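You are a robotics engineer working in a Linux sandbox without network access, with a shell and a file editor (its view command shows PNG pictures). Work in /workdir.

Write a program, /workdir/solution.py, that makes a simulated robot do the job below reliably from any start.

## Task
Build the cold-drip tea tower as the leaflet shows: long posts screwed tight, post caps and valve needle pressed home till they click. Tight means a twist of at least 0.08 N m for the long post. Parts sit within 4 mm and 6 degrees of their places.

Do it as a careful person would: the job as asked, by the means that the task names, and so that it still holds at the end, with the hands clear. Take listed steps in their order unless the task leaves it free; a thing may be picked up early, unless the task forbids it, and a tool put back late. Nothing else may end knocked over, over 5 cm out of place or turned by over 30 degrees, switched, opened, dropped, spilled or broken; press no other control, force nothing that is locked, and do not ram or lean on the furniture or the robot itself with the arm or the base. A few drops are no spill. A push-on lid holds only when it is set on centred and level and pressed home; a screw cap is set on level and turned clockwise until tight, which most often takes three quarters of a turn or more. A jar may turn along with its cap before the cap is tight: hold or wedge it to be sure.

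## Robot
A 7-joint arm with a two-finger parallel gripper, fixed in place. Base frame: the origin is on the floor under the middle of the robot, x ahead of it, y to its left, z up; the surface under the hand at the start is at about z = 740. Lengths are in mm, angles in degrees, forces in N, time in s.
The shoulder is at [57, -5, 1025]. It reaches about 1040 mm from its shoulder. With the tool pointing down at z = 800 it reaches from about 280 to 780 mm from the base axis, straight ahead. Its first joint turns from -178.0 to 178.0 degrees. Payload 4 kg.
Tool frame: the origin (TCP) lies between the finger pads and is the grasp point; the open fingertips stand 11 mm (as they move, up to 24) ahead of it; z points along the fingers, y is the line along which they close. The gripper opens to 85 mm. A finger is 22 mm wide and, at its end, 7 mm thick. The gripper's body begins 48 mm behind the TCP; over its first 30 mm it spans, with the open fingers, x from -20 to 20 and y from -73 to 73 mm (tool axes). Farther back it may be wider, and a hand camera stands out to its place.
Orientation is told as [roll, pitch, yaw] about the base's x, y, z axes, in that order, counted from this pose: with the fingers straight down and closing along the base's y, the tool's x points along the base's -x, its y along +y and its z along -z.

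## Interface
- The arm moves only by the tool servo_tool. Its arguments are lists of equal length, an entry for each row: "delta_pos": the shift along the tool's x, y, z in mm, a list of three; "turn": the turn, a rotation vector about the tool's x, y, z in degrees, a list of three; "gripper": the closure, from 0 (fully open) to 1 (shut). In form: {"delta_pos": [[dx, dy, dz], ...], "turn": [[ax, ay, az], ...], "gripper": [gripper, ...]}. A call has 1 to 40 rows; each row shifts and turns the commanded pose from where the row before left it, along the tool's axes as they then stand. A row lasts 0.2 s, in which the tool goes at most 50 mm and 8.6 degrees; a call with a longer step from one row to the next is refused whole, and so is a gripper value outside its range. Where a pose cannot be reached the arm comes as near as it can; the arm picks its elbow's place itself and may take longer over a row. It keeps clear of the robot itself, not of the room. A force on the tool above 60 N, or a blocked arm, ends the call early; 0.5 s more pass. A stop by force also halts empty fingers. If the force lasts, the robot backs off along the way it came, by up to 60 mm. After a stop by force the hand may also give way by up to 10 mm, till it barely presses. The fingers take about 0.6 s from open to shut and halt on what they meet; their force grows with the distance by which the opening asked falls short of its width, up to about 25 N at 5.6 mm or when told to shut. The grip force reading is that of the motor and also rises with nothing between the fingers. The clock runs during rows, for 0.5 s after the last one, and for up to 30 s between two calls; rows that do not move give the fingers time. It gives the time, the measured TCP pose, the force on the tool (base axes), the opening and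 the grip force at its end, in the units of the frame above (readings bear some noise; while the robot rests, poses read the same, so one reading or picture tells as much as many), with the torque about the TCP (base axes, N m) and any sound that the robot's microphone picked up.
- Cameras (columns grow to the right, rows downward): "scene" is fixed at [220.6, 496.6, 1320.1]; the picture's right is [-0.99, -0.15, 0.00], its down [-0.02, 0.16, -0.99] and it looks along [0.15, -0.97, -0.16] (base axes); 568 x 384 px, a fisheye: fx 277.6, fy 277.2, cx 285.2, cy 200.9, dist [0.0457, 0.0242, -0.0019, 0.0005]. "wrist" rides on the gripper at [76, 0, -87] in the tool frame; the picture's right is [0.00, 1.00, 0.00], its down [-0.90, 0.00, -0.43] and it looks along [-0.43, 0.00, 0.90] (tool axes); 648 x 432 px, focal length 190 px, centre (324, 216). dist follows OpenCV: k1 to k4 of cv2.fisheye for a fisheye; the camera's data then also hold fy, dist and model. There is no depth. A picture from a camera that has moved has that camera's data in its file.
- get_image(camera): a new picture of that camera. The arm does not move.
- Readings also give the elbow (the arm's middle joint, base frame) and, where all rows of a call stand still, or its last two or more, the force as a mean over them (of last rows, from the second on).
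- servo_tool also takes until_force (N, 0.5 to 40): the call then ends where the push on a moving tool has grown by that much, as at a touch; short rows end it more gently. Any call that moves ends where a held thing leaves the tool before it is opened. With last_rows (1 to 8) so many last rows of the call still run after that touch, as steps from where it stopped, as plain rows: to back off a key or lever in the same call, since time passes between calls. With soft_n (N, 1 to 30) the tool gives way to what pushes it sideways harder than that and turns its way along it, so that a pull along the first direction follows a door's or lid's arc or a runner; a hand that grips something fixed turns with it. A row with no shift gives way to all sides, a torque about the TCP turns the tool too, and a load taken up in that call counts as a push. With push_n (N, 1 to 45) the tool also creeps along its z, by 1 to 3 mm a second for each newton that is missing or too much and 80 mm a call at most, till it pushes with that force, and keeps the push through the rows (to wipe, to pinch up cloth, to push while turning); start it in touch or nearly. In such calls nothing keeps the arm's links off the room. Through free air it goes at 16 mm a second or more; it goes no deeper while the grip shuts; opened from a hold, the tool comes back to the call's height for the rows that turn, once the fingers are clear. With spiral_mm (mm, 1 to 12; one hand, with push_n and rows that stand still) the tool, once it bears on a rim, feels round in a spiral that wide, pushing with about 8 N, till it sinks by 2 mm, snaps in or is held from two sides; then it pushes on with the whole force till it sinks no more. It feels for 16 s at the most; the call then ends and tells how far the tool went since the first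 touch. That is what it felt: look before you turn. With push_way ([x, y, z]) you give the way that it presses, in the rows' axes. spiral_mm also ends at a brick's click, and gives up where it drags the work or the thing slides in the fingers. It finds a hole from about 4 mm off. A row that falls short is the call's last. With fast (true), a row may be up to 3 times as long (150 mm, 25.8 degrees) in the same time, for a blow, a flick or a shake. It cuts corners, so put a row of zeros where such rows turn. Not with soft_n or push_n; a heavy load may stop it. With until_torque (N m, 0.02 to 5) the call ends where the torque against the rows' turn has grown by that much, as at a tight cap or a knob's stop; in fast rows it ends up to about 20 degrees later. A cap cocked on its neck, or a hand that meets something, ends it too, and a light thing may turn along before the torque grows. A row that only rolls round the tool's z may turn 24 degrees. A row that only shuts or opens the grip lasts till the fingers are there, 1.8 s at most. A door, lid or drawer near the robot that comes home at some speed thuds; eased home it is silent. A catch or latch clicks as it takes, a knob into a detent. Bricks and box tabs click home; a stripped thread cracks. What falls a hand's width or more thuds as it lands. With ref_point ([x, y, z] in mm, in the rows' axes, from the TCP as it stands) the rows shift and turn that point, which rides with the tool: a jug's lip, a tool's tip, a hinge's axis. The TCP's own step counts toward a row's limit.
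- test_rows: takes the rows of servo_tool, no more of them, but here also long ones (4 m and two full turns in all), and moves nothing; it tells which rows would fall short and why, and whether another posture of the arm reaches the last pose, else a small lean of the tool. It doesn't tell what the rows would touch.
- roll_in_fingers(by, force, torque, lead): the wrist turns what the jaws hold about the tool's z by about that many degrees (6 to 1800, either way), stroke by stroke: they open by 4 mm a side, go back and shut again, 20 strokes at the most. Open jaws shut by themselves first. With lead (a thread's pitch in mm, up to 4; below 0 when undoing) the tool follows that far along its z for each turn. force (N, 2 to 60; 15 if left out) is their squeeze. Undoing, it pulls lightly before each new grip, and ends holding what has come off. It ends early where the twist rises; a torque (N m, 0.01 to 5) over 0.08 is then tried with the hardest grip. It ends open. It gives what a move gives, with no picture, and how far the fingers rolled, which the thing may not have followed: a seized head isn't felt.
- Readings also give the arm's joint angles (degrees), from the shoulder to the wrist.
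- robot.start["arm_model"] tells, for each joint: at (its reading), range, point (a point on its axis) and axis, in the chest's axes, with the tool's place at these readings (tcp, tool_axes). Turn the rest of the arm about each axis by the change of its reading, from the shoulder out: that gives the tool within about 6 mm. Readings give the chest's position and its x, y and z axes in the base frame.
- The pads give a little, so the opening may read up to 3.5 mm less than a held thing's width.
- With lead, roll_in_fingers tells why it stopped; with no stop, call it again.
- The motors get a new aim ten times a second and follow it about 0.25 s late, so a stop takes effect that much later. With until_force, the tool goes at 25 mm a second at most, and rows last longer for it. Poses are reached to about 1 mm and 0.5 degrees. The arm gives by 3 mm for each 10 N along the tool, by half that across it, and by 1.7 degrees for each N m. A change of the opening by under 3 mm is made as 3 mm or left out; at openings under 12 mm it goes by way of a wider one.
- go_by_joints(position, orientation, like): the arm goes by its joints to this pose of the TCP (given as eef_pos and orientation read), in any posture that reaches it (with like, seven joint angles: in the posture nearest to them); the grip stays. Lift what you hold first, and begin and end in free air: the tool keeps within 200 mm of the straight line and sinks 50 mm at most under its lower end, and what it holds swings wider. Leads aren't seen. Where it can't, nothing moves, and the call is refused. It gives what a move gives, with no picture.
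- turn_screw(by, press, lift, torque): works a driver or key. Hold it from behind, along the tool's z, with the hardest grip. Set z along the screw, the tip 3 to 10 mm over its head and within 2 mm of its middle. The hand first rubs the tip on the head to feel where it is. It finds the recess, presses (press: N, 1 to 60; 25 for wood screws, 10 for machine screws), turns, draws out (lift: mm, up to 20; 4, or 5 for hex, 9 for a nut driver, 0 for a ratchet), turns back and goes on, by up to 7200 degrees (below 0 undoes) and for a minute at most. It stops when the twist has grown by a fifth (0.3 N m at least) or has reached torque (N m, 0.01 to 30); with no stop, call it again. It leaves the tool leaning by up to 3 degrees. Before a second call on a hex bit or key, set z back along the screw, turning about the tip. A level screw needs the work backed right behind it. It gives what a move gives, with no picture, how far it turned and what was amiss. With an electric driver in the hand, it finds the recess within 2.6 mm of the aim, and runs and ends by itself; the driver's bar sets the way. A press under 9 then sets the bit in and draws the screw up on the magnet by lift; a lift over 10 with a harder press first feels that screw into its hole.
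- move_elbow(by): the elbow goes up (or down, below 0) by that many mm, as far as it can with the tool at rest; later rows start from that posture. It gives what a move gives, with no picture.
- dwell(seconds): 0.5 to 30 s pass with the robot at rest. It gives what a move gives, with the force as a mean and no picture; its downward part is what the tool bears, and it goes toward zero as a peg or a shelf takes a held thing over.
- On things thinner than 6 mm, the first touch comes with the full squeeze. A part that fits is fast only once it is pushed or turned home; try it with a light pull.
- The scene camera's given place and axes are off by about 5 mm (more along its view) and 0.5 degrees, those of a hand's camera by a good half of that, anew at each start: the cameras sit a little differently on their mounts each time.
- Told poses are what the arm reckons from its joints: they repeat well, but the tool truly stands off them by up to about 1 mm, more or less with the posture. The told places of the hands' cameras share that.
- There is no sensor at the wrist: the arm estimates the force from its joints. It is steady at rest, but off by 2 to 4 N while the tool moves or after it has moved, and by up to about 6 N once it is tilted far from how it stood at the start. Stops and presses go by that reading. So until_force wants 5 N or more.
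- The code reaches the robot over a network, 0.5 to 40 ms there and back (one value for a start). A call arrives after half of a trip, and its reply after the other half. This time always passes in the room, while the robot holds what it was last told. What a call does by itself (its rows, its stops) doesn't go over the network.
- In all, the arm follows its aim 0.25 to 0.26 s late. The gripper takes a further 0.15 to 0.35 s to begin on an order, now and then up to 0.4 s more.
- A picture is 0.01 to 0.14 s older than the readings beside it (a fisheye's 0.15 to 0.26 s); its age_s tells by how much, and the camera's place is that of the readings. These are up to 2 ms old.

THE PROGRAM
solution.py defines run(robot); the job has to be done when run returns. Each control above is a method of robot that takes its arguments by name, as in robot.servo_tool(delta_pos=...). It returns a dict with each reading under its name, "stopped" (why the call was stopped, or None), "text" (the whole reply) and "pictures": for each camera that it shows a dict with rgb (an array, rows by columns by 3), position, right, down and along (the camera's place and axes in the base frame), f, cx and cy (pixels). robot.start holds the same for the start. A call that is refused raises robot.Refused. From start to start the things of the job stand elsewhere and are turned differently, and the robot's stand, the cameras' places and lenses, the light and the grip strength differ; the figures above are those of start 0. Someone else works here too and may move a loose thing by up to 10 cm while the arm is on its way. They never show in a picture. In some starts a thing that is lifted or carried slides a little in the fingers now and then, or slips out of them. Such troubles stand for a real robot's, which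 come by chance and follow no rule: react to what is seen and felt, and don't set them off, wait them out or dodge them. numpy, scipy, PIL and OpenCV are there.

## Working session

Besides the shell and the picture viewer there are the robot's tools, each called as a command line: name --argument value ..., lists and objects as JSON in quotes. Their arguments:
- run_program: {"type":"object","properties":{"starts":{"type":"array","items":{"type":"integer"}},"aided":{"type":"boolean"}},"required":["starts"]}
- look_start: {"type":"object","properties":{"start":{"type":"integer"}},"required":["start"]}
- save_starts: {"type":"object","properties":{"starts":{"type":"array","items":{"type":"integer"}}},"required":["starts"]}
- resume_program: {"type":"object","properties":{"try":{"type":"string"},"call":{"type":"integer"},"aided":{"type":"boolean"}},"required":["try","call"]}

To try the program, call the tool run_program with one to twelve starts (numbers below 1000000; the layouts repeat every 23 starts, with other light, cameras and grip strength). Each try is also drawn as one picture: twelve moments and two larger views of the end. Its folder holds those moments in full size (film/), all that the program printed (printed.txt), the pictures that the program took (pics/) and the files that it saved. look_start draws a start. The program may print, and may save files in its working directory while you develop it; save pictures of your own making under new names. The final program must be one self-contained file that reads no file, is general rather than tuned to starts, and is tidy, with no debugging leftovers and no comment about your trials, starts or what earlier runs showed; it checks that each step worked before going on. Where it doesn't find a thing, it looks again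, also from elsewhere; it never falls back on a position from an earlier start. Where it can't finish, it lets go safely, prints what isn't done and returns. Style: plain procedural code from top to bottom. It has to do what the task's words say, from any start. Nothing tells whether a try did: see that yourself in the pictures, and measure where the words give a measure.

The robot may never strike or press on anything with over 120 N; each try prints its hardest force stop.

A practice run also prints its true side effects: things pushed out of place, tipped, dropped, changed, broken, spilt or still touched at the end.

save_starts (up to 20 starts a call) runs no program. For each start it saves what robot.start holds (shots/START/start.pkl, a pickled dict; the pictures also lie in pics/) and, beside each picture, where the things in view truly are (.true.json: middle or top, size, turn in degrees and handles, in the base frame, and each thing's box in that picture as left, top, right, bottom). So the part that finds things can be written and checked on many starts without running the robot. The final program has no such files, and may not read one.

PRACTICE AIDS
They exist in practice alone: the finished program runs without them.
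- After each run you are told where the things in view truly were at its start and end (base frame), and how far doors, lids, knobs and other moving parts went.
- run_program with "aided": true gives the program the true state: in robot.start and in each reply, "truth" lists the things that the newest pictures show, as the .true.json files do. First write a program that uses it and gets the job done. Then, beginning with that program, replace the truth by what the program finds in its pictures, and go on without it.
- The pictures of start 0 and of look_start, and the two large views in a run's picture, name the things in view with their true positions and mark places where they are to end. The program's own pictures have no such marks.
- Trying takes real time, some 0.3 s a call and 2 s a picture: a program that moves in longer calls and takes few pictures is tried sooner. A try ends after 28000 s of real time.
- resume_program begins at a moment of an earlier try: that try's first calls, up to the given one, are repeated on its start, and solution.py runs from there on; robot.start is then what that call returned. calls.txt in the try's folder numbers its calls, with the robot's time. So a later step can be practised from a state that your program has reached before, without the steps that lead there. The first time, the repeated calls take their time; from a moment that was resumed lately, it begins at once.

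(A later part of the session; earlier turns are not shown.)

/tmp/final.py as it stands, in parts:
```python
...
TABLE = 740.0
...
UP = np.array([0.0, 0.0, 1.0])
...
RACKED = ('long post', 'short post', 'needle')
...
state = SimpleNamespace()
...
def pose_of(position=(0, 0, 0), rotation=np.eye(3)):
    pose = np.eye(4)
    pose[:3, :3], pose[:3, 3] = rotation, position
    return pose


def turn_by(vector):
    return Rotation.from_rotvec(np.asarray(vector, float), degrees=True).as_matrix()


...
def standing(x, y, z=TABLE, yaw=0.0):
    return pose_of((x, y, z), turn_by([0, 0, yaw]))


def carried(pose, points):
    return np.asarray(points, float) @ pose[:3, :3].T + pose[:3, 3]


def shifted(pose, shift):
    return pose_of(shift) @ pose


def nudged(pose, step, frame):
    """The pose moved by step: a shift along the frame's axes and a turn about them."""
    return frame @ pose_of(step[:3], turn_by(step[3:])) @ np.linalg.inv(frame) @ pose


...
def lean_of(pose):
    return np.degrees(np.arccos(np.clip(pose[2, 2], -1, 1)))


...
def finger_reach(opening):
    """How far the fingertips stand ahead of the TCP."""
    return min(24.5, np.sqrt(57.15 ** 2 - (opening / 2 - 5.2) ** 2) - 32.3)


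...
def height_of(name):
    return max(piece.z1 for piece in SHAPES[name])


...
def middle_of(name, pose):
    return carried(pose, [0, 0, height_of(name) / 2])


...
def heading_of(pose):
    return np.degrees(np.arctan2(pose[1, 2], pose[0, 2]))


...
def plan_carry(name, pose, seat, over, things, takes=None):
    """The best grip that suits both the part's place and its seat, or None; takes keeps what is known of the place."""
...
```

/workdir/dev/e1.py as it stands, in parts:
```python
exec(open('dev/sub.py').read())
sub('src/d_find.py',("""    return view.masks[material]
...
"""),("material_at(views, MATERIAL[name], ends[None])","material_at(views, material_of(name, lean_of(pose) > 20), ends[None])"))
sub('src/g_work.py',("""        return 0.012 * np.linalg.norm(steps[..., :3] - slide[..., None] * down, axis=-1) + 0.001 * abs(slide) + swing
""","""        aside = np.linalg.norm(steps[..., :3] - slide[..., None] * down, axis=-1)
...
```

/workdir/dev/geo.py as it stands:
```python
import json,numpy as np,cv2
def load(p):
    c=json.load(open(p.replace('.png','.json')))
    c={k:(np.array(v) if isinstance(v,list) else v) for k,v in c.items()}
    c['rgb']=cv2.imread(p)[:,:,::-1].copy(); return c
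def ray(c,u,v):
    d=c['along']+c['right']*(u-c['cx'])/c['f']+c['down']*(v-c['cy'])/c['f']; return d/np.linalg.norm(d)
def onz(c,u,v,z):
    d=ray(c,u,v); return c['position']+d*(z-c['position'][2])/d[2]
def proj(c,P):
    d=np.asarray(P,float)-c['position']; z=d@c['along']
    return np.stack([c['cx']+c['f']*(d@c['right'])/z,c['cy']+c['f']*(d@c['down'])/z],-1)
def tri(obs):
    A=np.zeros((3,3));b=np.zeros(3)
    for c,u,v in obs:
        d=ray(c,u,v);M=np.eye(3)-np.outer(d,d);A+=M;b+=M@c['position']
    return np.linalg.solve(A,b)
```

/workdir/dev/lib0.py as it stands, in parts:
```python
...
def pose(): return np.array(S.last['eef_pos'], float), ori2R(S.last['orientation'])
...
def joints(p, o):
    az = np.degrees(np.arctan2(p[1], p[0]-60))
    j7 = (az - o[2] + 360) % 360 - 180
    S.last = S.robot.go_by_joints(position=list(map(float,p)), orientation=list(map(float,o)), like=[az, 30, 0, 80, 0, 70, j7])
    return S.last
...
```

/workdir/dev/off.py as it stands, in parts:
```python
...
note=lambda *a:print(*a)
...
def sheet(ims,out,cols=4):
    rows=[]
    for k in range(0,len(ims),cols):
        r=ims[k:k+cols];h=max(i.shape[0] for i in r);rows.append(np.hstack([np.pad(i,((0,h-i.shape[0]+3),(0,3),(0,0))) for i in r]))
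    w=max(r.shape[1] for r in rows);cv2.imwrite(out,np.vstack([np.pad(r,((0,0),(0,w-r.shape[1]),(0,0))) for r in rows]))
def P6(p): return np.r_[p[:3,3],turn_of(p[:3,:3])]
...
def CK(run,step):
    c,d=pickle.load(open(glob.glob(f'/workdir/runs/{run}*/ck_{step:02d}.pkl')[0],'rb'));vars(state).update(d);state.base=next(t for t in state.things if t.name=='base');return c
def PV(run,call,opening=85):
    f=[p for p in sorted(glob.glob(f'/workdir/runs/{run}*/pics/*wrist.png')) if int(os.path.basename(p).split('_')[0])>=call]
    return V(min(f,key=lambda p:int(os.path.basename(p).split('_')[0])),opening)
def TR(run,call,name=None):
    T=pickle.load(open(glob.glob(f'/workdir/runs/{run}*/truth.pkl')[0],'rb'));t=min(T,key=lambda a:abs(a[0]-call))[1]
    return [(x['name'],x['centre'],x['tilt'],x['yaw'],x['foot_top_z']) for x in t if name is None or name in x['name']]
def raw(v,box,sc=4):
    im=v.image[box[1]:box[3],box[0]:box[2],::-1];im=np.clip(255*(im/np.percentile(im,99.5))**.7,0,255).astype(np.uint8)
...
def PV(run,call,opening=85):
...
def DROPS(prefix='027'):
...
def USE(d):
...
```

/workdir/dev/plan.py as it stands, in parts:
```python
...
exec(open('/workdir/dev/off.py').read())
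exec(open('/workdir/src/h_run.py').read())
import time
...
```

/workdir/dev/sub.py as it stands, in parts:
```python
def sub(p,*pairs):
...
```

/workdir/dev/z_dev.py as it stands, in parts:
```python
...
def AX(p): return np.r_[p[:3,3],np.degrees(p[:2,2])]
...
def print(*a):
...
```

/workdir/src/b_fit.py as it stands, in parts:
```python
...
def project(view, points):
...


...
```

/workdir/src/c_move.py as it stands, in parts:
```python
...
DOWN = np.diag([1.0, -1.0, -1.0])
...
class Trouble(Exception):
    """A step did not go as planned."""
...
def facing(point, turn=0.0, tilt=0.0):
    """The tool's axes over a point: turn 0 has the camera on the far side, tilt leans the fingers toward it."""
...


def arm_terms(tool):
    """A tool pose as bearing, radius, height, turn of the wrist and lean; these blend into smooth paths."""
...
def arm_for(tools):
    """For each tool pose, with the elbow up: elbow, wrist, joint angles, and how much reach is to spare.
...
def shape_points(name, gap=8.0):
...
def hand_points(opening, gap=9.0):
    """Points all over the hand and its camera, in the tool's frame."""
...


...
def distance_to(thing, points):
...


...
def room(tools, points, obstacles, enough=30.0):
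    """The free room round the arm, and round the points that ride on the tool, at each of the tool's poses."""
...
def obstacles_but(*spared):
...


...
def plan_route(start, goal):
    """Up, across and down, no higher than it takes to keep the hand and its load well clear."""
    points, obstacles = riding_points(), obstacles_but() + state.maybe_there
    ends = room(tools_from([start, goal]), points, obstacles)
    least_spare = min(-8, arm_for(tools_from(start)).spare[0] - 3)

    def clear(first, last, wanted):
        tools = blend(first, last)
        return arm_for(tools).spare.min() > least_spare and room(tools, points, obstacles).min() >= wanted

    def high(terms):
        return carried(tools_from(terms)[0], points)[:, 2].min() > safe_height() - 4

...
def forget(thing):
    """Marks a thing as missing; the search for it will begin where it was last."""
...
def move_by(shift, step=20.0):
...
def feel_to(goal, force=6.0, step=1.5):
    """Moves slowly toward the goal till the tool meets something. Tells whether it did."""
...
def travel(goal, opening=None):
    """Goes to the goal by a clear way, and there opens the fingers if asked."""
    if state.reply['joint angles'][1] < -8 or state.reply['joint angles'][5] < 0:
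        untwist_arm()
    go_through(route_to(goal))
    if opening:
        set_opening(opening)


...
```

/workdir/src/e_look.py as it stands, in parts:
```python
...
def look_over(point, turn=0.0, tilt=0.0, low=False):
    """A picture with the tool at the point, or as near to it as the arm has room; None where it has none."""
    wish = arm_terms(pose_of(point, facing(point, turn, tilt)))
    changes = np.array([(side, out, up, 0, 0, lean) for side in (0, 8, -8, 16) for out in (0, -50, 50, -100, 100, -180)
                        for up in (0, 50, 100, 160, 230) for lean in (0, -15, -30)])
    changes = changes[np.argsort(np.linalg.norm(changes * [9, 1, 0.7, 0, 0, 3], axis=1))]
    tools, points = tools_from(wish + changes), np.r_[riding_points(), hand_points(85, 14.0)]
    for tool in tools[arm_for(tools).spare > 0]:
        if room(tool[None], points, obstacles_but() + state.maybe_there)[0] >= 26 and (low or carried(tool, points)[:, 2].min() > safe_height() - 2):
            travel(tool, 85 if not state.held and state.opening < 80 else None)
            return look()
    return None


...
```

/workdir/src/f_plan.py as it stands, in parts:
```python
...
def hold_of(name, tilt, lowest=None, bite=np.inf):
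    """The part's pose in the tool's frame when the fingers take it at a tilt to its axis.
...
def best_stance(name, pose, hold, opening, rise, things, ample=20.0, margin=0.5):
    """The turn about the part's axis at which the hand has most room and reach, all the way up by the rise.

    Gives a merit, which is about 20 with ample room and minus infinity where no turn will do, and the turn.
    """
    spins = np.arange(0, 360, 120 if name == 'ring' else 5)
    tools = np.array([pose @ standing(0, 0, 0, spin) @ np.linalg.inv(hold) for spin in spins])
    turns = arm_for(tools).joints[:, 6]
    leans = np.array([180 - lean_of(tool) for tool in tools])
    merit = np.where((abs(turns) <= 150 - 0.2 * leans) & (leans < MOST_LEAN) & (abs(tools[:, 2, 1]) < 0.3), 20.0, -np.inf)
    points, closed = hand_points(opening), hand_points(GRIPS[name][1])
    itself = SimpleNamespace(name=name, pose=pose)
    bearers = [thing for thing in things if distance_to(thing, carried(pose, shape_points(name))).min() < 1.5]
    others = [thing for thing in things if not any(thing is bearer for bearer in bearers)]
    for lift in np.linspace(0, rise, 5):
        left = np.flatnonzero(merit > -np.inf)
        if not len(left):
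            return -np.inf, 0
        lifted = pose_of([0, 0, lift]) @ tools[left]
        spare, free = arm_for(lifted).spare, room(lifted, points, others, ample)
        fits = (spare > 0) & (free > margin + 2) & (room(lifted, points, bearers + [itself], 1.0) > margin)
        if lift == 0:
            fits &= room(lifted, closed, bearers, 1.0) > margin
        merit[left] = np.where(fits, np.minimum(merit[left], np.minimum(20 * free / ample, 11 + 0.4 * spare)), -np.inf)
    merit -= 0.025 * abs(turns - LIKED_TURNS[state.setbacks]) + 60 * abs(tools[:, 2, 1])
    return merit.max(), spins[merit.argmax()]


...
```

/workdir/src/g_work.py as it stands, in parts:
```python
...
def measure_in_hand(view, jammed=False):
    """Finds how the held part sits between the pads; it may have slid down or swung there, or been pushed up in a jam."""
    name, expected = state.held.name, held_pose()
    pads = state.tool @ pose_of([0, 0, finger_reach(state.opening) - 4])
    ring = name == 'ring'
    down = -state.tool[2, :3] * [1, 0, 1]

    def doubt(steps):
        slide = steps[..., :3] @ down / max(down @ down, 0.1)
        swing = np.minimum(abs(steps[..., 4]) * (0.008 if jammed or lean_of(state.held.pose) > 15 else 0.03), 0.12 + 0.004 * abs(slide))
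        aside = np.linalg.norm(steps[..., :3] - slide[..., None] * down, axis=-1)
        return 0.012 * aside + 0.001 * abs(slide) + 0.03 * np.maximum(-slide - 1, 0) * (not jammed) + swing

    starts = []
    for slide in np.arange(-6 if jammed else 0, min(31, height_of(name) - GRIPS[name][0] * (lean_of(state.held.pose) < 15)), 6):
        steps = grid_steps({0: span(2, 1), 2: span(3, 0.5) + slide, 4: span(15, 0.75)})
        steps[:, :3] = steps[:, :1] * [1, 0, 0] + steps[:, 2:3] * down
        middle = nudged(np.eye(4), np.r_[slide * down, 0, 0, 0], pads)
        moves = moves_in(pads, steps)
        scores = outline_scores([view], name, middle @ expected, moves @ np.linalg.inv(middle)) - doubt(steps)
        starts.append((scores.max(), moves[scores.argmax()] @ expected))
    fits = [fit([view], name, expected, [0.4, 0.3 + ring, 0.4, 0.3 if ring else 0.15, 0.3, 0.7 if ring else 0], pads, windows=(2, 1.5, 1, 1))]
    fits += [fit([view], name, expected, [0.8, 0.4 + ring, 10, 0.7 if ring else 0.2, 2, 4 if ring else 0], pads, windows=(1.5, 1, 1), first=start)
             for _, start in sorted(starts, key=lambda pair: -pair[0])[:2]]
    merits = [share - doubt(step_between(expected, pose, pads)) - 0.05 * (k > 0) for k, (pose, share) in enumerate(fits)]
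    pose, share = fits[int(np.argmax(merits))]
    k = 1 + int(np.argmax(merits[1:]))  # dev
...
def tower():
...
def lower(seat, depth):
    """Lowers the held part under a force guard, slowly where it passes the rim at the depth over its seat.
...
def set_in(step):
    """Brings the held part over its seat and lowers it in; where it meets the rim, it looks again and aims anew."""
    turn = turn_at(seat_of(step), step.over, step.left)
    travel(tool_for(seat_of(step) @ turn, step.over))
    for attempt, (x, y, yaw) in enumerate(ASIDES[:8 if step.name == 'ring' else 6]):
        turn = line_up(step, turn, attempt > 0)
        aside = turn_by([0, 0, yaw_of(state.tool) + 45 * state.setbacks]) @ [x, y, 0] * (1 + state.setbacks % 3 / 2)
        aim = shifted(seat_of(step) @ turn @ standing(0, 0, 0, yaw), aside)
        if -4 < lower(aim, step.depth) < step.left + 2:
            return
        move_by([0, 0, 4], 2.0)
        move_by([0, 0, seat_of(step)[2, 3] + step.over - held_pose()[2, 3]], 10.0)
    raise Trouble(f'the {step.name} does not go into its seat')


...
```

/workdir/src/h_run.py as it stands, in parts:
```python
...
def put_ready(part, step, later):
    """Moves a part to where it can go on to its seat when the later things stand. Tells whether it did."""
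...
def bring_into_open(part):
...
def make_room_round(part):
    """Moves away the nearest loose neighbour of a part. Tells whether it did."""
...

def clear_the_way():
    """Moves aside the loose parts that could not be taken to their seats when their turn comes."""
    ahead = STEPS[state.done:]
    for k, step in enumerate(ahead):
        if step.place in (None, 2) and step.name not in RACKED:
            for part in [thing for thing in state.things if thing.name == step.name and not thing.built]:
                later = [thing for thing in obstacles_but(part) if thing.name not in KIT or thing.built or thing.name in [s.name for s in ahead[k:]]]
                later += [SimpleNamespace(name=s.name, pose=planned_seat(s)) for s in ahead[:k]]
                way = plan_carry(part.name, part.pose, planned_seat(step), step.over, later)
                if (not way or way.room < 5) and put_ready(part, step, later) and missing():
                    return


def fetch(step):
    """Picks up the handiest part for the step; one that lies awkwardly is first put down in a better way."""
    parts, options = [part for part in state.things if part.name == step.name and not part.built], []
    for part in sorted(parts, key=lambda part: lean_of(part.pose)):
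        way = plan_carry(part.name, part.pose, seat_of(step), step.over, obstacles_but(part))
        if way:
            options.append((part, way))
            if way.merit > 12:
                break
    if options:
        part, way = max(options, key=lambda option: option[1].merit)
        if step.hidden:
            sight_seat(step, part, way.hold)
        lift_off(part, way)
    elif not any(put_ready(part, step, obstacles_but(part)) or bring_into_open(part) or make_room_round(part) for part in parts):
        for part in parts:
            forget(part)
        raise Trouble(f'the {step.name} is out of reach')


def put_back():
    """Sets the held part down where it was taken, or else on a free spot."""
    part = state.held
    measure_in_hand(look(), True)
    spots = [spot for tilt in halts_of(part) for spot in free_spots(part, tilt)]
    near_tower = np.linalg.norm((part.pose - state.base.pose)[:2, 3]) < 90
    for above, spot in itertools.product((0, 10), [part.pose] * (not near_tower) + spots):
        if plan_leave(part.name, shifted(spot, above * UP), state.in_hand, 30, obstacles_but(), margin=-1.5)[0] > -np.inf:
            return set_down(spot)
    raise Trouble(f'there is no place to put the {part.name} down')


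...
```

View /workdir/v/a.png

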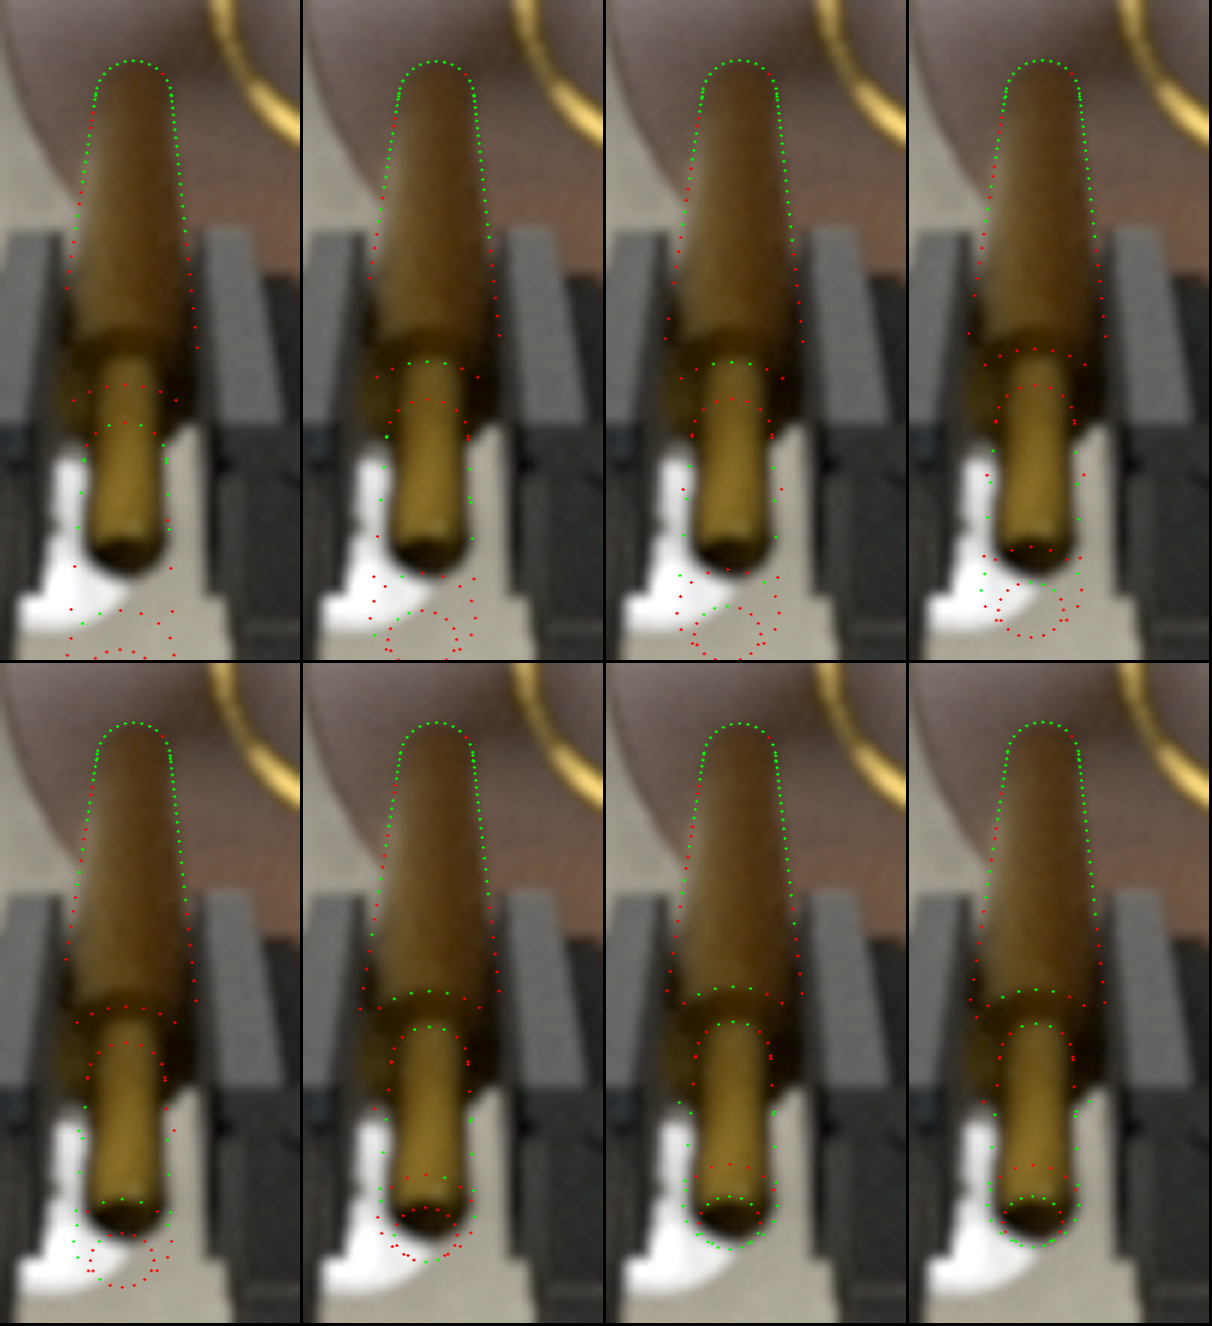

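```bash
cd /workdir && cp -r src src_bak_058 && cat > dev/e.py <<'E'
exec(open('dev/sub.py').read())
sub('src/g_work.py',
("""    pads = state.tool @ pose_of([0, 0, finger_reach(state.opening) - 4])
    ring = name == 'ring'
    down = -state.tool[2, :3] * [1, 0, 1]

    def doubt(steps):
        slide = steps[..., :3] @ down / max(down @ down, 0.1)
""","""    downward = turn_by([0, np.degrees(np.arctan2(-state.tool[2, 0], -state.tool[2, 2])), 0])
    pads = state.tool @ pose_of([0, 0, finger_reach(state.opening) - 4], downward)
    ring = name == 'ring'

    def doubt(steps):
        aside, slide = np.linalg.norm(steps[..., :2], axis=-1), steps[..., 2]
"""),
("""        aside = np.linalg.norm(steps[..., :3] - slide[..., None] * down, axis=-1)
""",""),
("""        steps[:, :3] = steps[:, :1] * [1, 0, 0] + steps[:, 2:3] * down
        middle = nudged(np.eye(4), np.r_[slide * down, 0, 0, 0], pads)
""","""        middle = pose_of(slide * pads[:3, 2])
"""),
("""        if -4 < lower(aim, step.depth) < step.left + 2:
            return
        move_by([0, 0, 4], 2.0)
""","""        hanging = state.reply['wrist_force'][2]
        if -4 < lower(aim, step.depth) < (7 if step.left else 2):
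            return
        move_by([0, 0, 4], 2.0)
        if state.reply['wrist_force'][2] < hanging - 7.5:  # it sticks, so it is in; a harder pull would lift the tower
            return move_by([0, 0, -4], 2.0)
"""))
sub('src/c_move.py',
("""    least_spare = min(""","""    if ends[1] < 2: note('  tight goal', ends)  # dev
    if ends[1] < -3:
        raise Trouble('something stands where the hand should go')
    least_spare = min("""))
sub('src/f_plan.py',
("""        fits = (spare > 0) & (free > margin + 2) & (room(lifted, points, bearers + [itself], 1.0) > margin)
""","""        close = bearers + [itself] * (lift > 0 or margin > 0)
        fits = (spare > 0) & (free > margin + 2) & (room(lifted, points, close, 1.0) > margin)
"""))
sub('src/h_run.py',
("""def fetch(step):
    \"\"\"Picks up the handiest part for the step; one that lies awkwardly is first put down in a better way.\"\"\"
    parts, options = [part for part in state.things if part.name == step.name and not part.built], []
""","""def on_tower(part):
    return np.linalg.norm((middle_of(part.name, part.pose) - state.base.pose[:3, 3])[:2]) < 115


def fetch(step):
    \"\"\"Picks up the handiest part for the step, or the one that has fallen on the tower.

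    A part that lies awkwardly is first put down in a better way.
    \"\"\"
    parts, options = [part for part in state.things if part.name == step.name and not part.built], []
    parts = list(filter(on_tower, parts)) or parts
"""),
("""    near_tower = np.linalg.norm((part.pose - state.base.pose)[:2, 3]) < 90
    for above, spot in itertools.product((0, 10), [part.pose] * (not near_tower) + spots):""",
"""    for above, spot in itertools.product((0, 10), [part.pose] * (not on_tower(part)) + spots):"""))
E
python dev/e.py && cat > dev/q.py <<'E'
exec(open('dev/off.py').read())
run='058_start139'
CK(run,0)
for c in (74,76,78):
    v=PV(run,c,16)
    hold=min((hold_of('long post',s) for s in (10,-10)),key=lambda h:lean_of(v.tool@h))
    state.tool=v.tool;state.opening=16;state.in_hand=hold;state.held=SimpleNamespace(name='long post',pose=standing(0,0))
    measure_in_hand(v)
E
python dev/q.py; grep -n "" runs/058_start144/log.txt | grep -v "guess\|at 1\|   at " | cut -c1-200 | tail -48
```

```text
  held [ 0.06 -0.1  -0.    0.14  0.16 -0.  ] 0.531106436299908 free [-0.32 -0.18 11.84  0.24 -0.57  0.  ] 0.6995777608918946
    SLID
  held [-0.04 -0.21 -0.07  0.12  0.14  0.  ] 0.45686943174871986 free [-0.27 -0.15 12.18  0.18 -0.33  0.  ] 0.651194638461673
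    SLID
  held [-0.11 -0.16 -0.14  0.13  0.25 -0.  ] 0.43758461863063053 free [-0.29 -0.16 12.51  0.17 -0.22 -0.  ] 0.6514767283031057
    SLID
193:[387] found again [('ring', array([441., 179., 748.]), 0, 52, 0.96)]
194:[387] ASIDE ring [441.15 179.16 740.     0.     0.  ] [526. 148. 740.   0.   0.] 0.0 room 19.15
195:[387]   way [441.15 179.16 740.     0.     0.  ] merit 19.15 open 72 tilt 0.0 terms [ 19.57 448.81 763.03  35.81  -0.     0.  ]
196:[390]   hover [-0.21 -0.06  0.  ] 0.94
197:[397]   close [-0.11  0.22  0.  ] 0.9 off [-0.26 -0.23  0.12  0.05 -0.04 -0.09]
198:[398]   width 53.0
199:[398]   in hand [-0.32 -0.    0.47 -0.   -0.1   0.  ]
200:[402]   held [ 0.03  0.15 -0.48  0.11  0.14  0.19] 0.93 free [ 0.04  0.17 -0.56  0.08  0.17  0.17] 0.94
202:[408]     short 0.1 [ 0.2  -0.23] [-0.7, -0.3, -0.3] [0.13, -0.11, 0.03]
203:[411] ASIDE ring [526.2  147.77 740.     0.     0.  ] [366. 148. 740.   0.   0.] 0.0 room 18.67
204:[411]   way [526.2  147.77 740.     0.     0.  ] merit 18.67 open 72 tilt 0.0 terms [ 13.18 521.67 763.03  42.2    0.     0.  ]
205:[414]   hover [ 0.09 -0.63  0.  ] 0.95
206:[417]   close [-0.24  0.15  0.  ] 0.76 off [ 0.41  0.63 -0.19  0.06  0.1   0.14]
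207:[418]   width 53.0
208:[418]   in hand [-0.28  0.   -0.23  0.    0.   -0.  ]
209:[423]   held [ 0.47  0.13 -0.2   0.21  0.14  0.1 ] 0.93 free [ 0.5   0.14 -0.22  0.2   0.17  0.05] 0.91
211:[428]     short 0.11 [0.17 0.57] [-0.2, -1.3, -1.4] [0.32, 0.32, 0.1]
212:[432] PRINT Trouble: the short post is out of reach
214:[449] found again [('short post', array([516., 285., 748.]), 90, -176, 0.58)]
215:[449] PRINT Trouble: the short post is out of reach
217:[465] found again [('short post', array([516., 285., 748.]), 90, -176, 0.59)]
218:[465] PRINT Trouble: the short post is out of reach
220:[481] found again [('short post', array([516., 285., 748.]), 90, -176, 0.57)]
221:[481] PRINT Trouble: the short post is out of reach
222:[497]   elbow [-98.01 111.14  46.09] [-32.06  41.11   5.23] [7.5, 45.8, -50.3, 86.7, 37.2, 65.2, 105.4] [24.9, 37.0, -17.2, 87.5, 11.9, 57.3, 125.2]
224:[498] found again [('short post', array([517., 285., 748.]), 90, -176, 0.54)]
225:[498] PRINT Trouble: the short post is out of reach
226:[506]   elbow [  37.17 -107.64   28.29] [ 18.64 -44.67   5.36] [50.5, 40.6, 47.5, 78.6, -29.8, 73.5, -112.2] [37.3, 35.9, 22.0, 77.9, -13.4, 68.8, -124.7]
227:[515]   elbow [-93.83 106.76  41.99] [-29.85  39.95   4.82] [8.4, 45.1, -48.4, 86.6, 35.9, 64.6, 106.3] [25.6, 36.9, -16.2, 87.4, 11.5, 57.3, 125.4]
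229:[516] found again [('short post', array([516., 285., 748.]), 90, -176, 0.56)]
230:[516] PRINT Trouble: the short post is out of reach
231:[516] Traceback (most recent call last):
232:  File "solution.py", line 2137, in run
233:    build(robot)
234:    ~~~~~^^^^^^^
235:  File "solution.py", line 2104, in build
236:    do_step(STEPS[state.done])
237:    ~~~~~~~^^^^^^^^^^^^^^^^^^^
238:  File "solution.py", line 2083, in do_step
239:    fetch(step)
240:    ~~~~~^^^^^^
241:  File "solution.py", line 2033, in fetch
242:    raise Trouble(f'the {step.name} is out of reach')
243:<run_path>.Trouble: the short post is out of reach
244:
245:[516] PRINT Stopped: the short post is out of reach
246:[516] PRINT Not done: short post, ring, cap, cap, cap, water glass, needle, ice grid, lid
247:[517] PRINT END done 11 cpu 248 time 1244.4 MB 354
```

```bash
cd /workdir && cat > dev/q.py <<'E'
exec(open('dev/off.py').read())
D=[d for d in DROPS('058_start144') if d.name=='short post']
print([(d.call,d.at[:3,3]) for d in D])
d=D[-1];views=USE(d)
for t in state.things+state.fixtures: 
    if np.linalg.norm((t.pose[:3,3]-d.at[:3,3])[:2])<250: print(t.name,P6(t.pose),getattr(t,'half_size',''))
ims=[]
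for v in views:
    c=project(v,d.at[:3,3]).astype(int);ims.append(raw(v,(max(0,c[0]-90),max(0,c[1]-70),c[0]+90,c[1]+70),3.3))
sheet(ims,'v/a.png',2)
print(TR('058_start144',516))
E
python dev/q.py; grep -n "def find_other_things" -A45 src/d_find.py; grep -n "def gripper_boxes" -A16 src/*.py
```

```text
[(288, array([515.74, 284.87, 747.94])), (449, array([516.19, 284.86, 747.94])), (465, array([516.12, 284.82, 747.94])), (481, array([516.24, 284.94, 747.94])), (498, array([516.19, 284.93, 747.94])), (516, array([516.35, 284.75, 747.94]))]
needle [455.1  310.44 746.     0.    -0.     0.  ] 
ring [366.17 148.57 740.     0.     0.    55.38] 
other [527.37 343.08 755.     0.     0.     4.18] [103.66  50.28  15.  ]
[('tower base', [464.0, -70.0, 757.0], 0, -90.0, [740.0, 775.0]), ('short post', [432.0, -128.0, 959.0], 0, 45.0, [913.0, 1004.0]), ('short post', [517.0, 286.0, 748.0], 90, 94.0, [738.0, 758.0]), ('short post', [431.0, -14.0, 959.0], 0, 60.0, [913.0, 1004.0]), ('shelf ring', [464.0, -71.0, 906.0], 0, -90.0, [898.0, 913.0]), ('shelf ring', [366.0, 149.0, 747.0], 0, 176.0, [740.0, 755.0]), ('glass carafe', [463.0, -71.0, 803.0], 0, -34.0, [764.0, 842.0]), ('carafe funnel', [463.0, -72.0, 843.0], 0, 99.0, [835.0, 852.0]), ('short leaf glass', [464.0, -72.0, 894.0], 0, 85.0, [858.0, 930.0]), ('tall water glass', [409.0, -590.0, 787.0], 0, -141.0, [740.0, 834.0]), ('stemmed leaf filter', [463.0, -72.0, 910.0], 0, 20.0, [873.0, 947.0]), ('drip spreader', [463.0, -72.0, 932.0], 0, 81.0, [923.0, 940.0]), ('ice grid', [295.0, -327.0, 773.0], 0, 141.0, [740.0, 806.0]), ('wooden lid', [322.0, -428.0, 748.0], 0, -112.0, [740.0, 757.0]), ('long post', [431.0, -128.0, 845.0], 0, 61.0, [764.0, 926.0]), ('post cap', [592.0, -141.0, 750.0], 0, -4.0, [740.0, 761.0])]
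299:def find_other_things(views, area):
300-    """Whatever else covers the table, as boxes: the pale wooden rack and holder are low, the rest may be higher."""
301-    xs, ys = np.arange(area[0] + 20, area[1], CELL), np.arange(*area[2:], CELL)
302-    points = plane(xs, ys, TABLE + 10)
303-    pale = material_at(views, 'pale', points) > 0.4
304-    taken = ~bare_table(views, points) & (np.max([shown(view, points) for view in views], 0) > 0.5)
305-    for thing in state.things + state.fixtures[1:]:
306-        if thing.name not in RACKED:
307-            taken &= np.min([distance_to(thing, points + [0, 0, z]) for z in (0, 45, 200)], 0) > np.where(pale, 0, 14)
308-    taken = cv2.morphologyEx(taken.astype(np.uint8), cv2.MORPH_OPEN, disc(13).round().astype(np.uint8), borderValue=0)
309-    count, labels = cv2.connectedComponents(taken)
310-    boxes = []
311-    for label in range(1, count):
312-        middle, size, yaw = cv2.minAreaRect(points[labels == label][:, :2].astype(np.float32))
313-        if max(size) > 80:
314-            height = 30 if pale[labels == label].mean() > 0.5 else 80
315-            boxes.append(box('other', standing(*middle, TABLE + height / 2, yaw), [size[0] / 2, size[1] / 2, height / 2]))
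316-    return boxes
src/b_fit.py:61:def gripper_boxes(opening):
src/b_fit.py-62-    """Fingers, links and body as boxes (lowest corner, highest corner) in the tool's frame."""
src/b_fit.py-63-    half, tip = opening / 2, finger_reach(opening)
src/b_fit.py-64-    right = [((-11.5, half, tip - 38), (11.5, half + 8, tip + 0.5)),
src/b_fit.py-65-             ((-9, half + 7, tip - 40), (9, half + 15, tip - 6)),
src/b_fit.py-66-             ((-19, max(half - 6, 5), tip - 56), (19, half + 32, tip - 37)),
src/b_fit.py-67-             ((-20, max(half / 2 - 4, 5), -60), (20, min(half + 50, 73), tip - 54)),
src/b_fit.py-68-             ((-20, 20, -95), (20, 66 + half / 6, -48))]
src/b_fit.py-69-    left = [((lo[0], -hi[1], lo[2]), (hi[0], -lo[1], hi[2])) for lo, hi in right]
src/b_fit.py-70-    return np.array(right + left + [((-20, -40, -100), (20, 40, -47)), ((-38, -38, -145), (38, 38, -99))], float)
src/b_fit.py-71-
src/b_fit.py-72-
src/b_fit.py-73-def behind_gripper(view, points):
src/b_fit.py-74-    inverse = np.linalg.inv(view.tool)
src/b_fit.py-75-    start = carried(inverse, points)[:, None, None]
src/b_fit.py-76-    way = carried(inverse, view.camera[:3, 3]) - start + 1e-9
src/b_fit.py-77-    ends = (gripper_boxes(view.opening) - start) / way
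```

View /workdir/v/a.png

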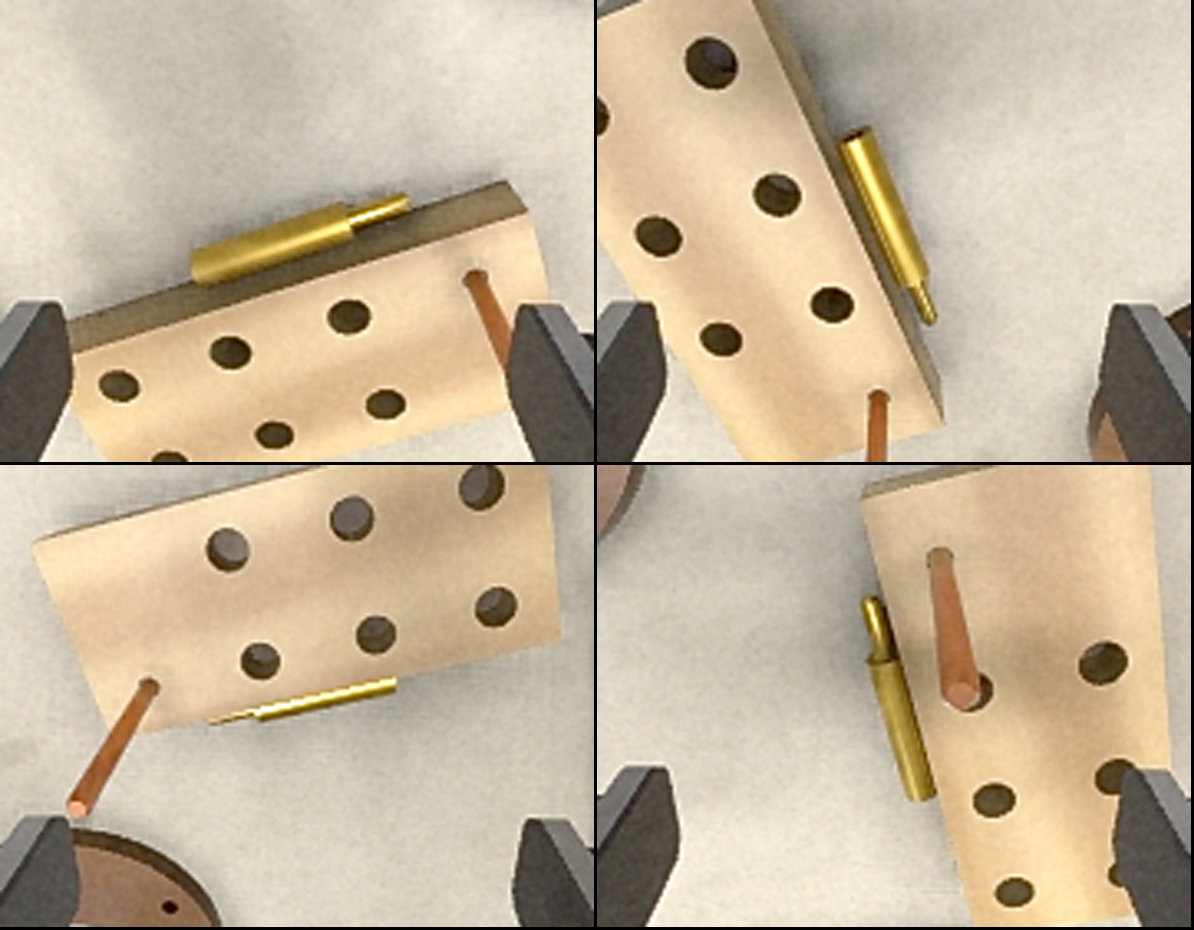

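```bash
cd /workdir && grep -n "" runs/058_start142/log.txt | grep -v "   at " | cut -c1-200 | tail -52 | head -46; cat dev/build.py; grep -n "^RESTS" -A8 src/d_find.py
```

```text
254:[591]   tower [ 0.15 -0.17  0.33 -0.21 -0.09  0.06] 0.8
255:[591]   tower [-0.   -0.07  0.27 -0.03  0.02 -0.01] 0.66
256:[591]   seated [0.49 0.4 ] 0.95 off seat [0.51 0.47]
257:[591] STEP 13 cap
258:[591]   way [316.77  70.3  740.     0.    -0.  ] merit 14.4 open 37 tilt 10.0 terms [ 15.6  267.38 769.04  49.4   -7.59   6.51]
259:[594]   hover [ 0.25 -0.45 -0.  ] 1.0
260:[601]   close [-0.04 -0.11 -0.  ] 0.88 off [-0.61 -0.44  1.5   0.16 -0.1   0.12]
261:[603]   width 18.4
262:[603]   in hand [ 0.4   0.   -1.03  0.   -0.1   0.  ]
263:[605]     SOUND heard: thud, thud
264:[605]     STOP FORCED: the held thing left the tool
265:[605] PRINT Trouble: the cap slipped out of the fingers
266:[622]   elbow [ 23.79 126.55  29.29] [13.84 49.68  4.5 ] [-52.2, 31.4, -53.3, 92.5, 26.2, 69.5, 110.9] [-33.8, 23.7, -22.3, 93.2, 9.4, 64.9, 126.4]
267:[623]   guess cap [ 497. -176.  750.] 0 0.45
268:[658]   guess cap [626. 612. 796.] 124 0.18
269:[658] PRINT Trouble: there is no room to look from
270:[674]   elbow [ 17.39 202.64  79.09] [14.61 52.69  5.13] [-60.2, 43.1, -75.9, 92.1, 42.4, 78.9, 96.4] [-34.7, 24.0, -23.8, 93.0, 10.3, 65.4, 125.5]
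271:[675]   guess cap [ 497. -176.  750.] 0 0.16
272:[709]   guess cap [630. 609. 793.] 85 0.18
273:[720]   guess cap [984. 117. 750.] 0 0.14
274:[736]   guess cap [ 270. -201.  750.] 0 0.19
275:[760]   elbow [-138.87   65.35   53.73] [-45.11  26.92   5.41] [27.9, 46.7, -57.3, 76.7, 39.2, 76.7, 106.4] [45.5, 36.4, -18.9, 77.3, 12.0, 68.1, 126.0]
276:[769]   guess cap [625. 608. 798.] 50 0.25
277:[778]   guess cap [643. 638. 750.] 0 0.21
278:[786]   guess cap [634. 618. 780.] 121 0.19
279:[788]   elbow [-81.04 -76.78  40.86] [-23.69 -26.86   3.63] [-19.1, 54.7, 54.0, 55.1, -47.4, 72.4, -112.0] [-31.5, 48.7, 18.9, 54.3, -16.8, 63.9, -126.0]
280:[811]   guess cap [777.  35. 750.] 125 0.24
281:[819]   guess cap [790.  30. 772.] 103 0.18
282:[843]   guess cap [629. 615. 759.] 89 0.25
283:[851]   guess cap [630. 609. 794.] 57 0.23
284:[861]   guess cap [650. 647. 750.] 0 0.14
285:[861] PRINT Trouble: not found: cap
286:[861] Traceback (most recent call last):
287:  File "solution.py", line 2137, in run
288:    build(robot)
289:    ~~~~~^^^^^^^
290:  File "solution.py", line 2104, in build
291:    do_step(STEPS[state.done])
292:    ~~~~~~~^^^^^^^^^^^^^^^^^^^
293:  File "solution.py", line 2079, in do_step
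294:    find_again(step.name, seat_of(step))
295:    ~~~~~~~~~~^^^^^^^^^^^^^^^^^^^^^^^^^^
296:  File "solution.py", line 1401, in find_again
297:    find_everywhere()
298:    ~~~~~~~~~~~~~~~^^
299:  File "solution.py", line 1333, in find_everywhere
# build.py [dev|final] [run step]
import sys,glob,pickle,zlib,base64,re
src=''.join(open(f).read() for f in sorted(glob.glob('/workdir/src/*.py')))
if sys.argv[1]=='dev':
    dev=open('/workdir/dev/z_dev.py').read()
    if len(sys.argv)>2:
        b=open(glob.glob(f'/workdir/runs/{sys.argv[2]}*/ck_{int(sys.argv[3]):02d}.pkl')[0],'rb').read()
        dev=dev.replace('RESUME = None','RESUME = %r'%base64.b64encode(zlib.compress(b)).decode());print('resume at call',pickle.loads(b)[0])
    import os
    if os.environ.get('DROP'): dev=dev.replace('DROP_STEPS = 0.0, 0, None','DROP_STEPS = '+os.environ['DROP'])
    if os.environ.get('EXTRA'): dev=dev.replace('pass  # EXTRA',os.environ['EXTRA'])
    src+=dev
else:
    src=src.replace("    if not restore():  # dev\n            straighten_arm()\n            survey()","    straighten_arm()\n        survey()")
    src=''.join(l for l in src.splitlines(True) if not l.rstrip().endswith('# dev') and not l.lstrip().startswith('note('))
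compile(src,'solution.py','exec')
open('/workdir/solution.py','w').write(src)
11:RESTS = {'ring': (0,), 'long post': (0, 90), 'short post': (0, 90), 'needle': (90,), 'cap': (0, 90, 125, 180),
12-         'carafe': (0, 90, 106.6, 180), 'leaf glass': (0, 83.7, 180), 'water glass': (0, 90, 180), 'funnel': (0, 180),
13-         'spreader': (0, 180), 'lid': (0, 180), 'filter': (0, 104), 'ice grid': (0, 106)}
14-CELL = 3.0
15-
16-
17-def hues(image):
18-    """Red and blue against green, and brightness, all as logarithms."""
19-    logs = np.log(cv2.GaussianBlur(image.astype(np.float32), (0, 0), 0.92) + 4)
```

```bash
cd /workdir && cat > dev/e.py <<'E'
exec(open('dev/sub.py').read())
sub('src/e_look.py',
("""    wish = arm_terms(pose_of(point, facing(point, turn, tilt)))
""","""    wish = arm_terms(pose_of(point, facing(point, turn, tilt)))
    wish[1] = min(wish[1], 760)
"""))
sub('src/h_run.py',
("""def clear_the_way():""",'''def push_free(part):
    """Pushes a lying rod along its axis till the fingers can get round it. Tells whether it did."""
    if part.name not in RACKED or lean_of(part.pose) < 80:
        return False
    things, rod = obstacles_but(part), carried(part.pose, shape_points(part.name))
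    for way, sense in itertools.product(range(40, 200, 30), (0, 180)):
        axes = turn_by([0, 0, heading_of(part.pose) + sense])
        shifts, goal = np.outer(np.linspace(0, way, 10), axes[:, 0]), shifted(part.pose, way * axes[:, 0])
        on_table = state.area[0] + 30 < (rod + shifts[-1])[:, 0].min()
        if not on_table or min(distance_to(thing, rod + shifts[:, None]).min() for thing in things) < -4:
            continue
        if not plan_carry(part.name, goal, goal, 20, things):
            continue
        for tilt, aside, turn in itertools.product((0, 20, -20, 35, -35), (0, 4, -4, 7, -7, 10, -10), (90, -90)):
            x, y, _ = middle_of(part.name, part.pose) + axes @ [-height_of(part.name) / 2 - 20, aside, 0]
            tips = pose_of([x, y, TABLE + 3 + 0.2 * abs(tilt)], axes @ turn_by([0, 0, turn]) @ DOWN @ turn_by([0, tilt, 0]))
            start = tips @ pose_of(-finger_reach(0) * UP)
            tools = np.array([shifted(start, shift + z * UP) for shift in shifts for z in (0, 50, 110)])
            arm = arm_for(tools)
            if arm.spare.min() > 0 and abs(arm.joints[:, 6]).max() < 150 and room(tools, hand_points(0), things).min() > 1.5:
                note('PUSH', AX(part.pose), way, sense, tilt, aside, turn)
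                travel(shifted(start, 110 * UP), 0)
                if not feel_to(start, 9, 4.0):
                    feel_to(shifted(start, shifts[-1]), 9, 3.0)
                move_by(-4 * axes[:, 0] + 110 * UP, 10.0)
                forget(part)
                return True
    return False


def clear_the_way():'''),
("""put_ready(part, step, obstacles_but(part)) or bring_into_open(part) or make_room_round(part) for part in parts):""",
"""put_ready(part, step, obstacles_but(part)) or bring_into_open(part) or push_free(part) or make_room_round(part)
                 for part in parts):"""))
sub('src/c_move.py',("""    if opening:
        set_opening""","""    if opening is not None:
        set_opening"""))
E
python dev/e.py && tail -3 runs/058_start144/calls.txt && grep -n "STEP 11" -A22 runs/058_start144/log.txt | cut -c1-170
```

```text
515 1223.5 s move_elbow
516 1223.5 s get_image
517 1244.4 s servo_tool
175:[334] STEP 11 short post
176-[334] ASIDE ring [525.66 187.73 740.     0.     0.  ] [526. 148. 740.   0.   0.] 0.0 room 18.91
177-[334]   way [525.66 187.73 740.     0.     0.  ] merit 18.9 open 72 tilt 0.0 terms [ 17.5  532.9  763.03  39.63  -0.     0.  ]
178-[337]   hover [-0.24  0.19  0.  ] 0.96
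179-[340]   close [ 0.18 -0.22  0.  ] 0.86 off [ 0.33 -0.69  1.07  0.21 -0.15  0.04]
180-[342]   width 53.0
181-[342]   in hand [-0.34  0.    0.07  0.   -0.2  -0.  ]
182-[344]     STOP FORCED: the held thing left the tool
183-[344] PRINT Trouble: the ring slipped out of the fingers
184-[361]   guess ring [527. 187. 748.] 0 0.97
185-[361] found again [('ring', array([527., 187., 748.]), 0, 60, 0.96)]
186-[361] ASIDE ring [526.79 187.15 740.     0.     0.  ] [526. 148. 740.   0.   0.] 0.0 room 18.9
187-[361]   way [526.79 187.15 740.     0.     0.  ] merit 18.9 open 72 tilt 0.0 terms [ 17.42 533.99 763.03  39.99  -0.     0.  ]
188-[364]   hover [-0.33 -0.01  0.  ] 0.96
189-[367]   close [-1.15 -0.42  0.  ] 0.12 off [ 0.6  -0.39  1.21  0.16  0.03  0.02]
190-[369] PRINT Trouble: the ring is not where it was
191-[386]   elbow [-72.73 105.15  26.72] [-30.54  48.17   5.16] [-3.0, 32.9, -46.8, 111.0, 31.2, 49.3, 104.8] [13.5, 26.3, -21.8, 111.6, 13.3, 44.3, 122.1]
192-[387]   guess ring [441. 179. 748.] 0 0.96
193-[387] found again [('ring', array([441., 179., 748.]), 0, 52, 0.96)]
194-[387] ASIDE ring [441.15 179.16 740.     0.     0.  ] [526. 148. 740.   0.   0.] 0.0 room 19.15
195-[387]   way [441.15 179.16 740.     0.     0.  ] merit 19.15 open 72 tilt 0.0 terms [ 19.57 448.81 763.03  35.81  -0.     0.  ]
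196-[390]   hover [-0.21 -0.06  0.  ] 0.94
197-[397]   close [-0.11  0.22  0.  ] 0.9 off [-0.26 -0.23  0.12  0.05 -0.04 -0.09]
```

```bash
cd /workdir && EXTRA="[setattr(t,'pose',standing(366.17,148.57,740,55.38)) for t in state.things if t.name=='ring' and not t.built]; STEPS[12:]=[]; CALLS[0]=516" python dev/build.py dev 058_start144 11
```

```text
resume at call 334
```

resume_program --try "058_start144" --call 516 --aided true

```text
start 144: the program ran to its end; ended at 1254 s after 1 calls; force stops 0; side effects: none; picture: runs/059_start144/film.png
truly, at the start (base frame, mm): tower base middle [464.0, -70.0, 757.0], turned -90.0 degrees; short post middle [505.0, 315.0, 791.0], turned 94.0 degrees; short post middle [555.0, 319.0, 791.0], turned 94.0 degrees; short post middle [605.0, 322.0, 791.0], turned 94.0 degrees; shelf ring middle [350.0, 147.0, 747.0], turned 106.0 degrees; shelf ring middle [526.0, 189.0, 747.0], turned 177.0 degrees; glass carafe middle [612.0, -251.0, 779.0], turned 0.0 degrees; carafe funnel middle [303.0, -108.0, 748.0], turned -12.0 degrees; short leaf glass middle [736.0, -321.0, 776.0], turned 70.0 degrees; tall water glass middle [409.0, -590.0, 787.0], turned -141.0 degrees; stemmed leaf filter middle [331.0, -198.0, 777.0], turned -5.0 degrees; drip spreader middle [532.0, -570.0, 748.0], turned 46.0 degrees; ice grid middle [295.0, -327.0, 773.0], turned 141.0 degrees; wooden lid middle [322.0, -428.0, 748.0], turned -112.0 degrees; long post middle [502.0, 363.0, 827.0], turned 94.0 degrees; post cap middle [592.0, -141.0, 750.0], turned -4.0 degrees
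truly, at the end (base frame, mm): tower base middle [464.0, -70.0, 757.0], turned -90.0 degrees; short post middle [432.0, -128.0, 959.0], turned 45.0 degrees; short post middle [517.0, 286.0, 748.0], turned 94.0 degrees; short post middle [431.0, -14.0, 959.0], turned 60.0 degrees; shelf ring middle [464.0, -71.0, 906.0], turned -90.0 degrees; shelf ring middle [366.0, 149.0, 747.0], turned 176.0 degrees; glass carafe middle [463.0, -71.0, 803.0], turned -34.0 degrees; carafe funnel middle [463.0, -72.0, 843.0], turned 99.0 degrees; short leaf glass middle [464.0, -72.0, 894.0], turned 85.0 degrees; tall water glass middle [409.0, -590.0, 787.0], turned -141.0 degrees; stemmed leaf filter middle [463.0, -72.0, 910.0], turned 20.0 degrees; drip spreader middle [463.0, -72.0, 932.0], turned 81.0 degrees; ice grid middle [295.0, -327.0, 773.0], turned 141.0 degrees; wooden lid middle [322.0, -428.0, 748.0], turned -112.0 degrees; long post middle [431.0, -128.0, 845.0], turned 61.0 degrees; post cap middle [592.0, -141.0, 750.0], turned -4.0 degrees
Stopped: can't multiply sequence by non-int of type 'numpy.bool'
Not done: short post
END done 11 cpu 28 time 1253.9 MB 94
```

```bash
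cd /workdir && sed -i 's/close = bearers + \[itself\] \* (lift > 0 or margin > 0)/close = bearers + [itself] if lift > 0 or margin > 0 else bearers/' src/f_plan.py && grep -n "\] \* (" src/*.py | cut -c1-170; EXTRA="[setattr(t,'pose',standing(366.17,148.57,740,55.38)) for t in state.things if t.name=='ring' and not t.built]; STEPS[12:]=[]; CALLS[0]=516" python dev/build.py dev 058_start144 11
```

```text
src/b_fit.py:157:    rate = np.c_[normals, -(normals * local[:, :2]).sum(1) / local[:, 2]] * (view.f / local[:, 2:])
src/e_look.py:143:    state.maybe_there = [SimpleNamespace(name=name, pose=seat)] * (name in missing())
src/g_work.py:21:    gone = [thing for thing in gone_from(view, part.pose[:3, 3]) if thing is not part] + [part] * (not shows(alike, 0.3))
src/g_work.py:72:    for slide in np.arange(-6 if jammed else 0, min(31, height_of(name) - GRIPS[name][0] * (lean_of(state.held.pose) < 15)), 6):
src/g_work.py:244:        aside = turn_by([0, 0, yaw_of(state.tool) + 45 * state.setbacks]) @ [x, y, 0] * (1 + state.setbacks % 3 / 2)
src/h_run.py:187:    for above, spot in itertools.product((0, 10), [part.pose] * (not on_tower(part)) + spots):
resume at call 334
```

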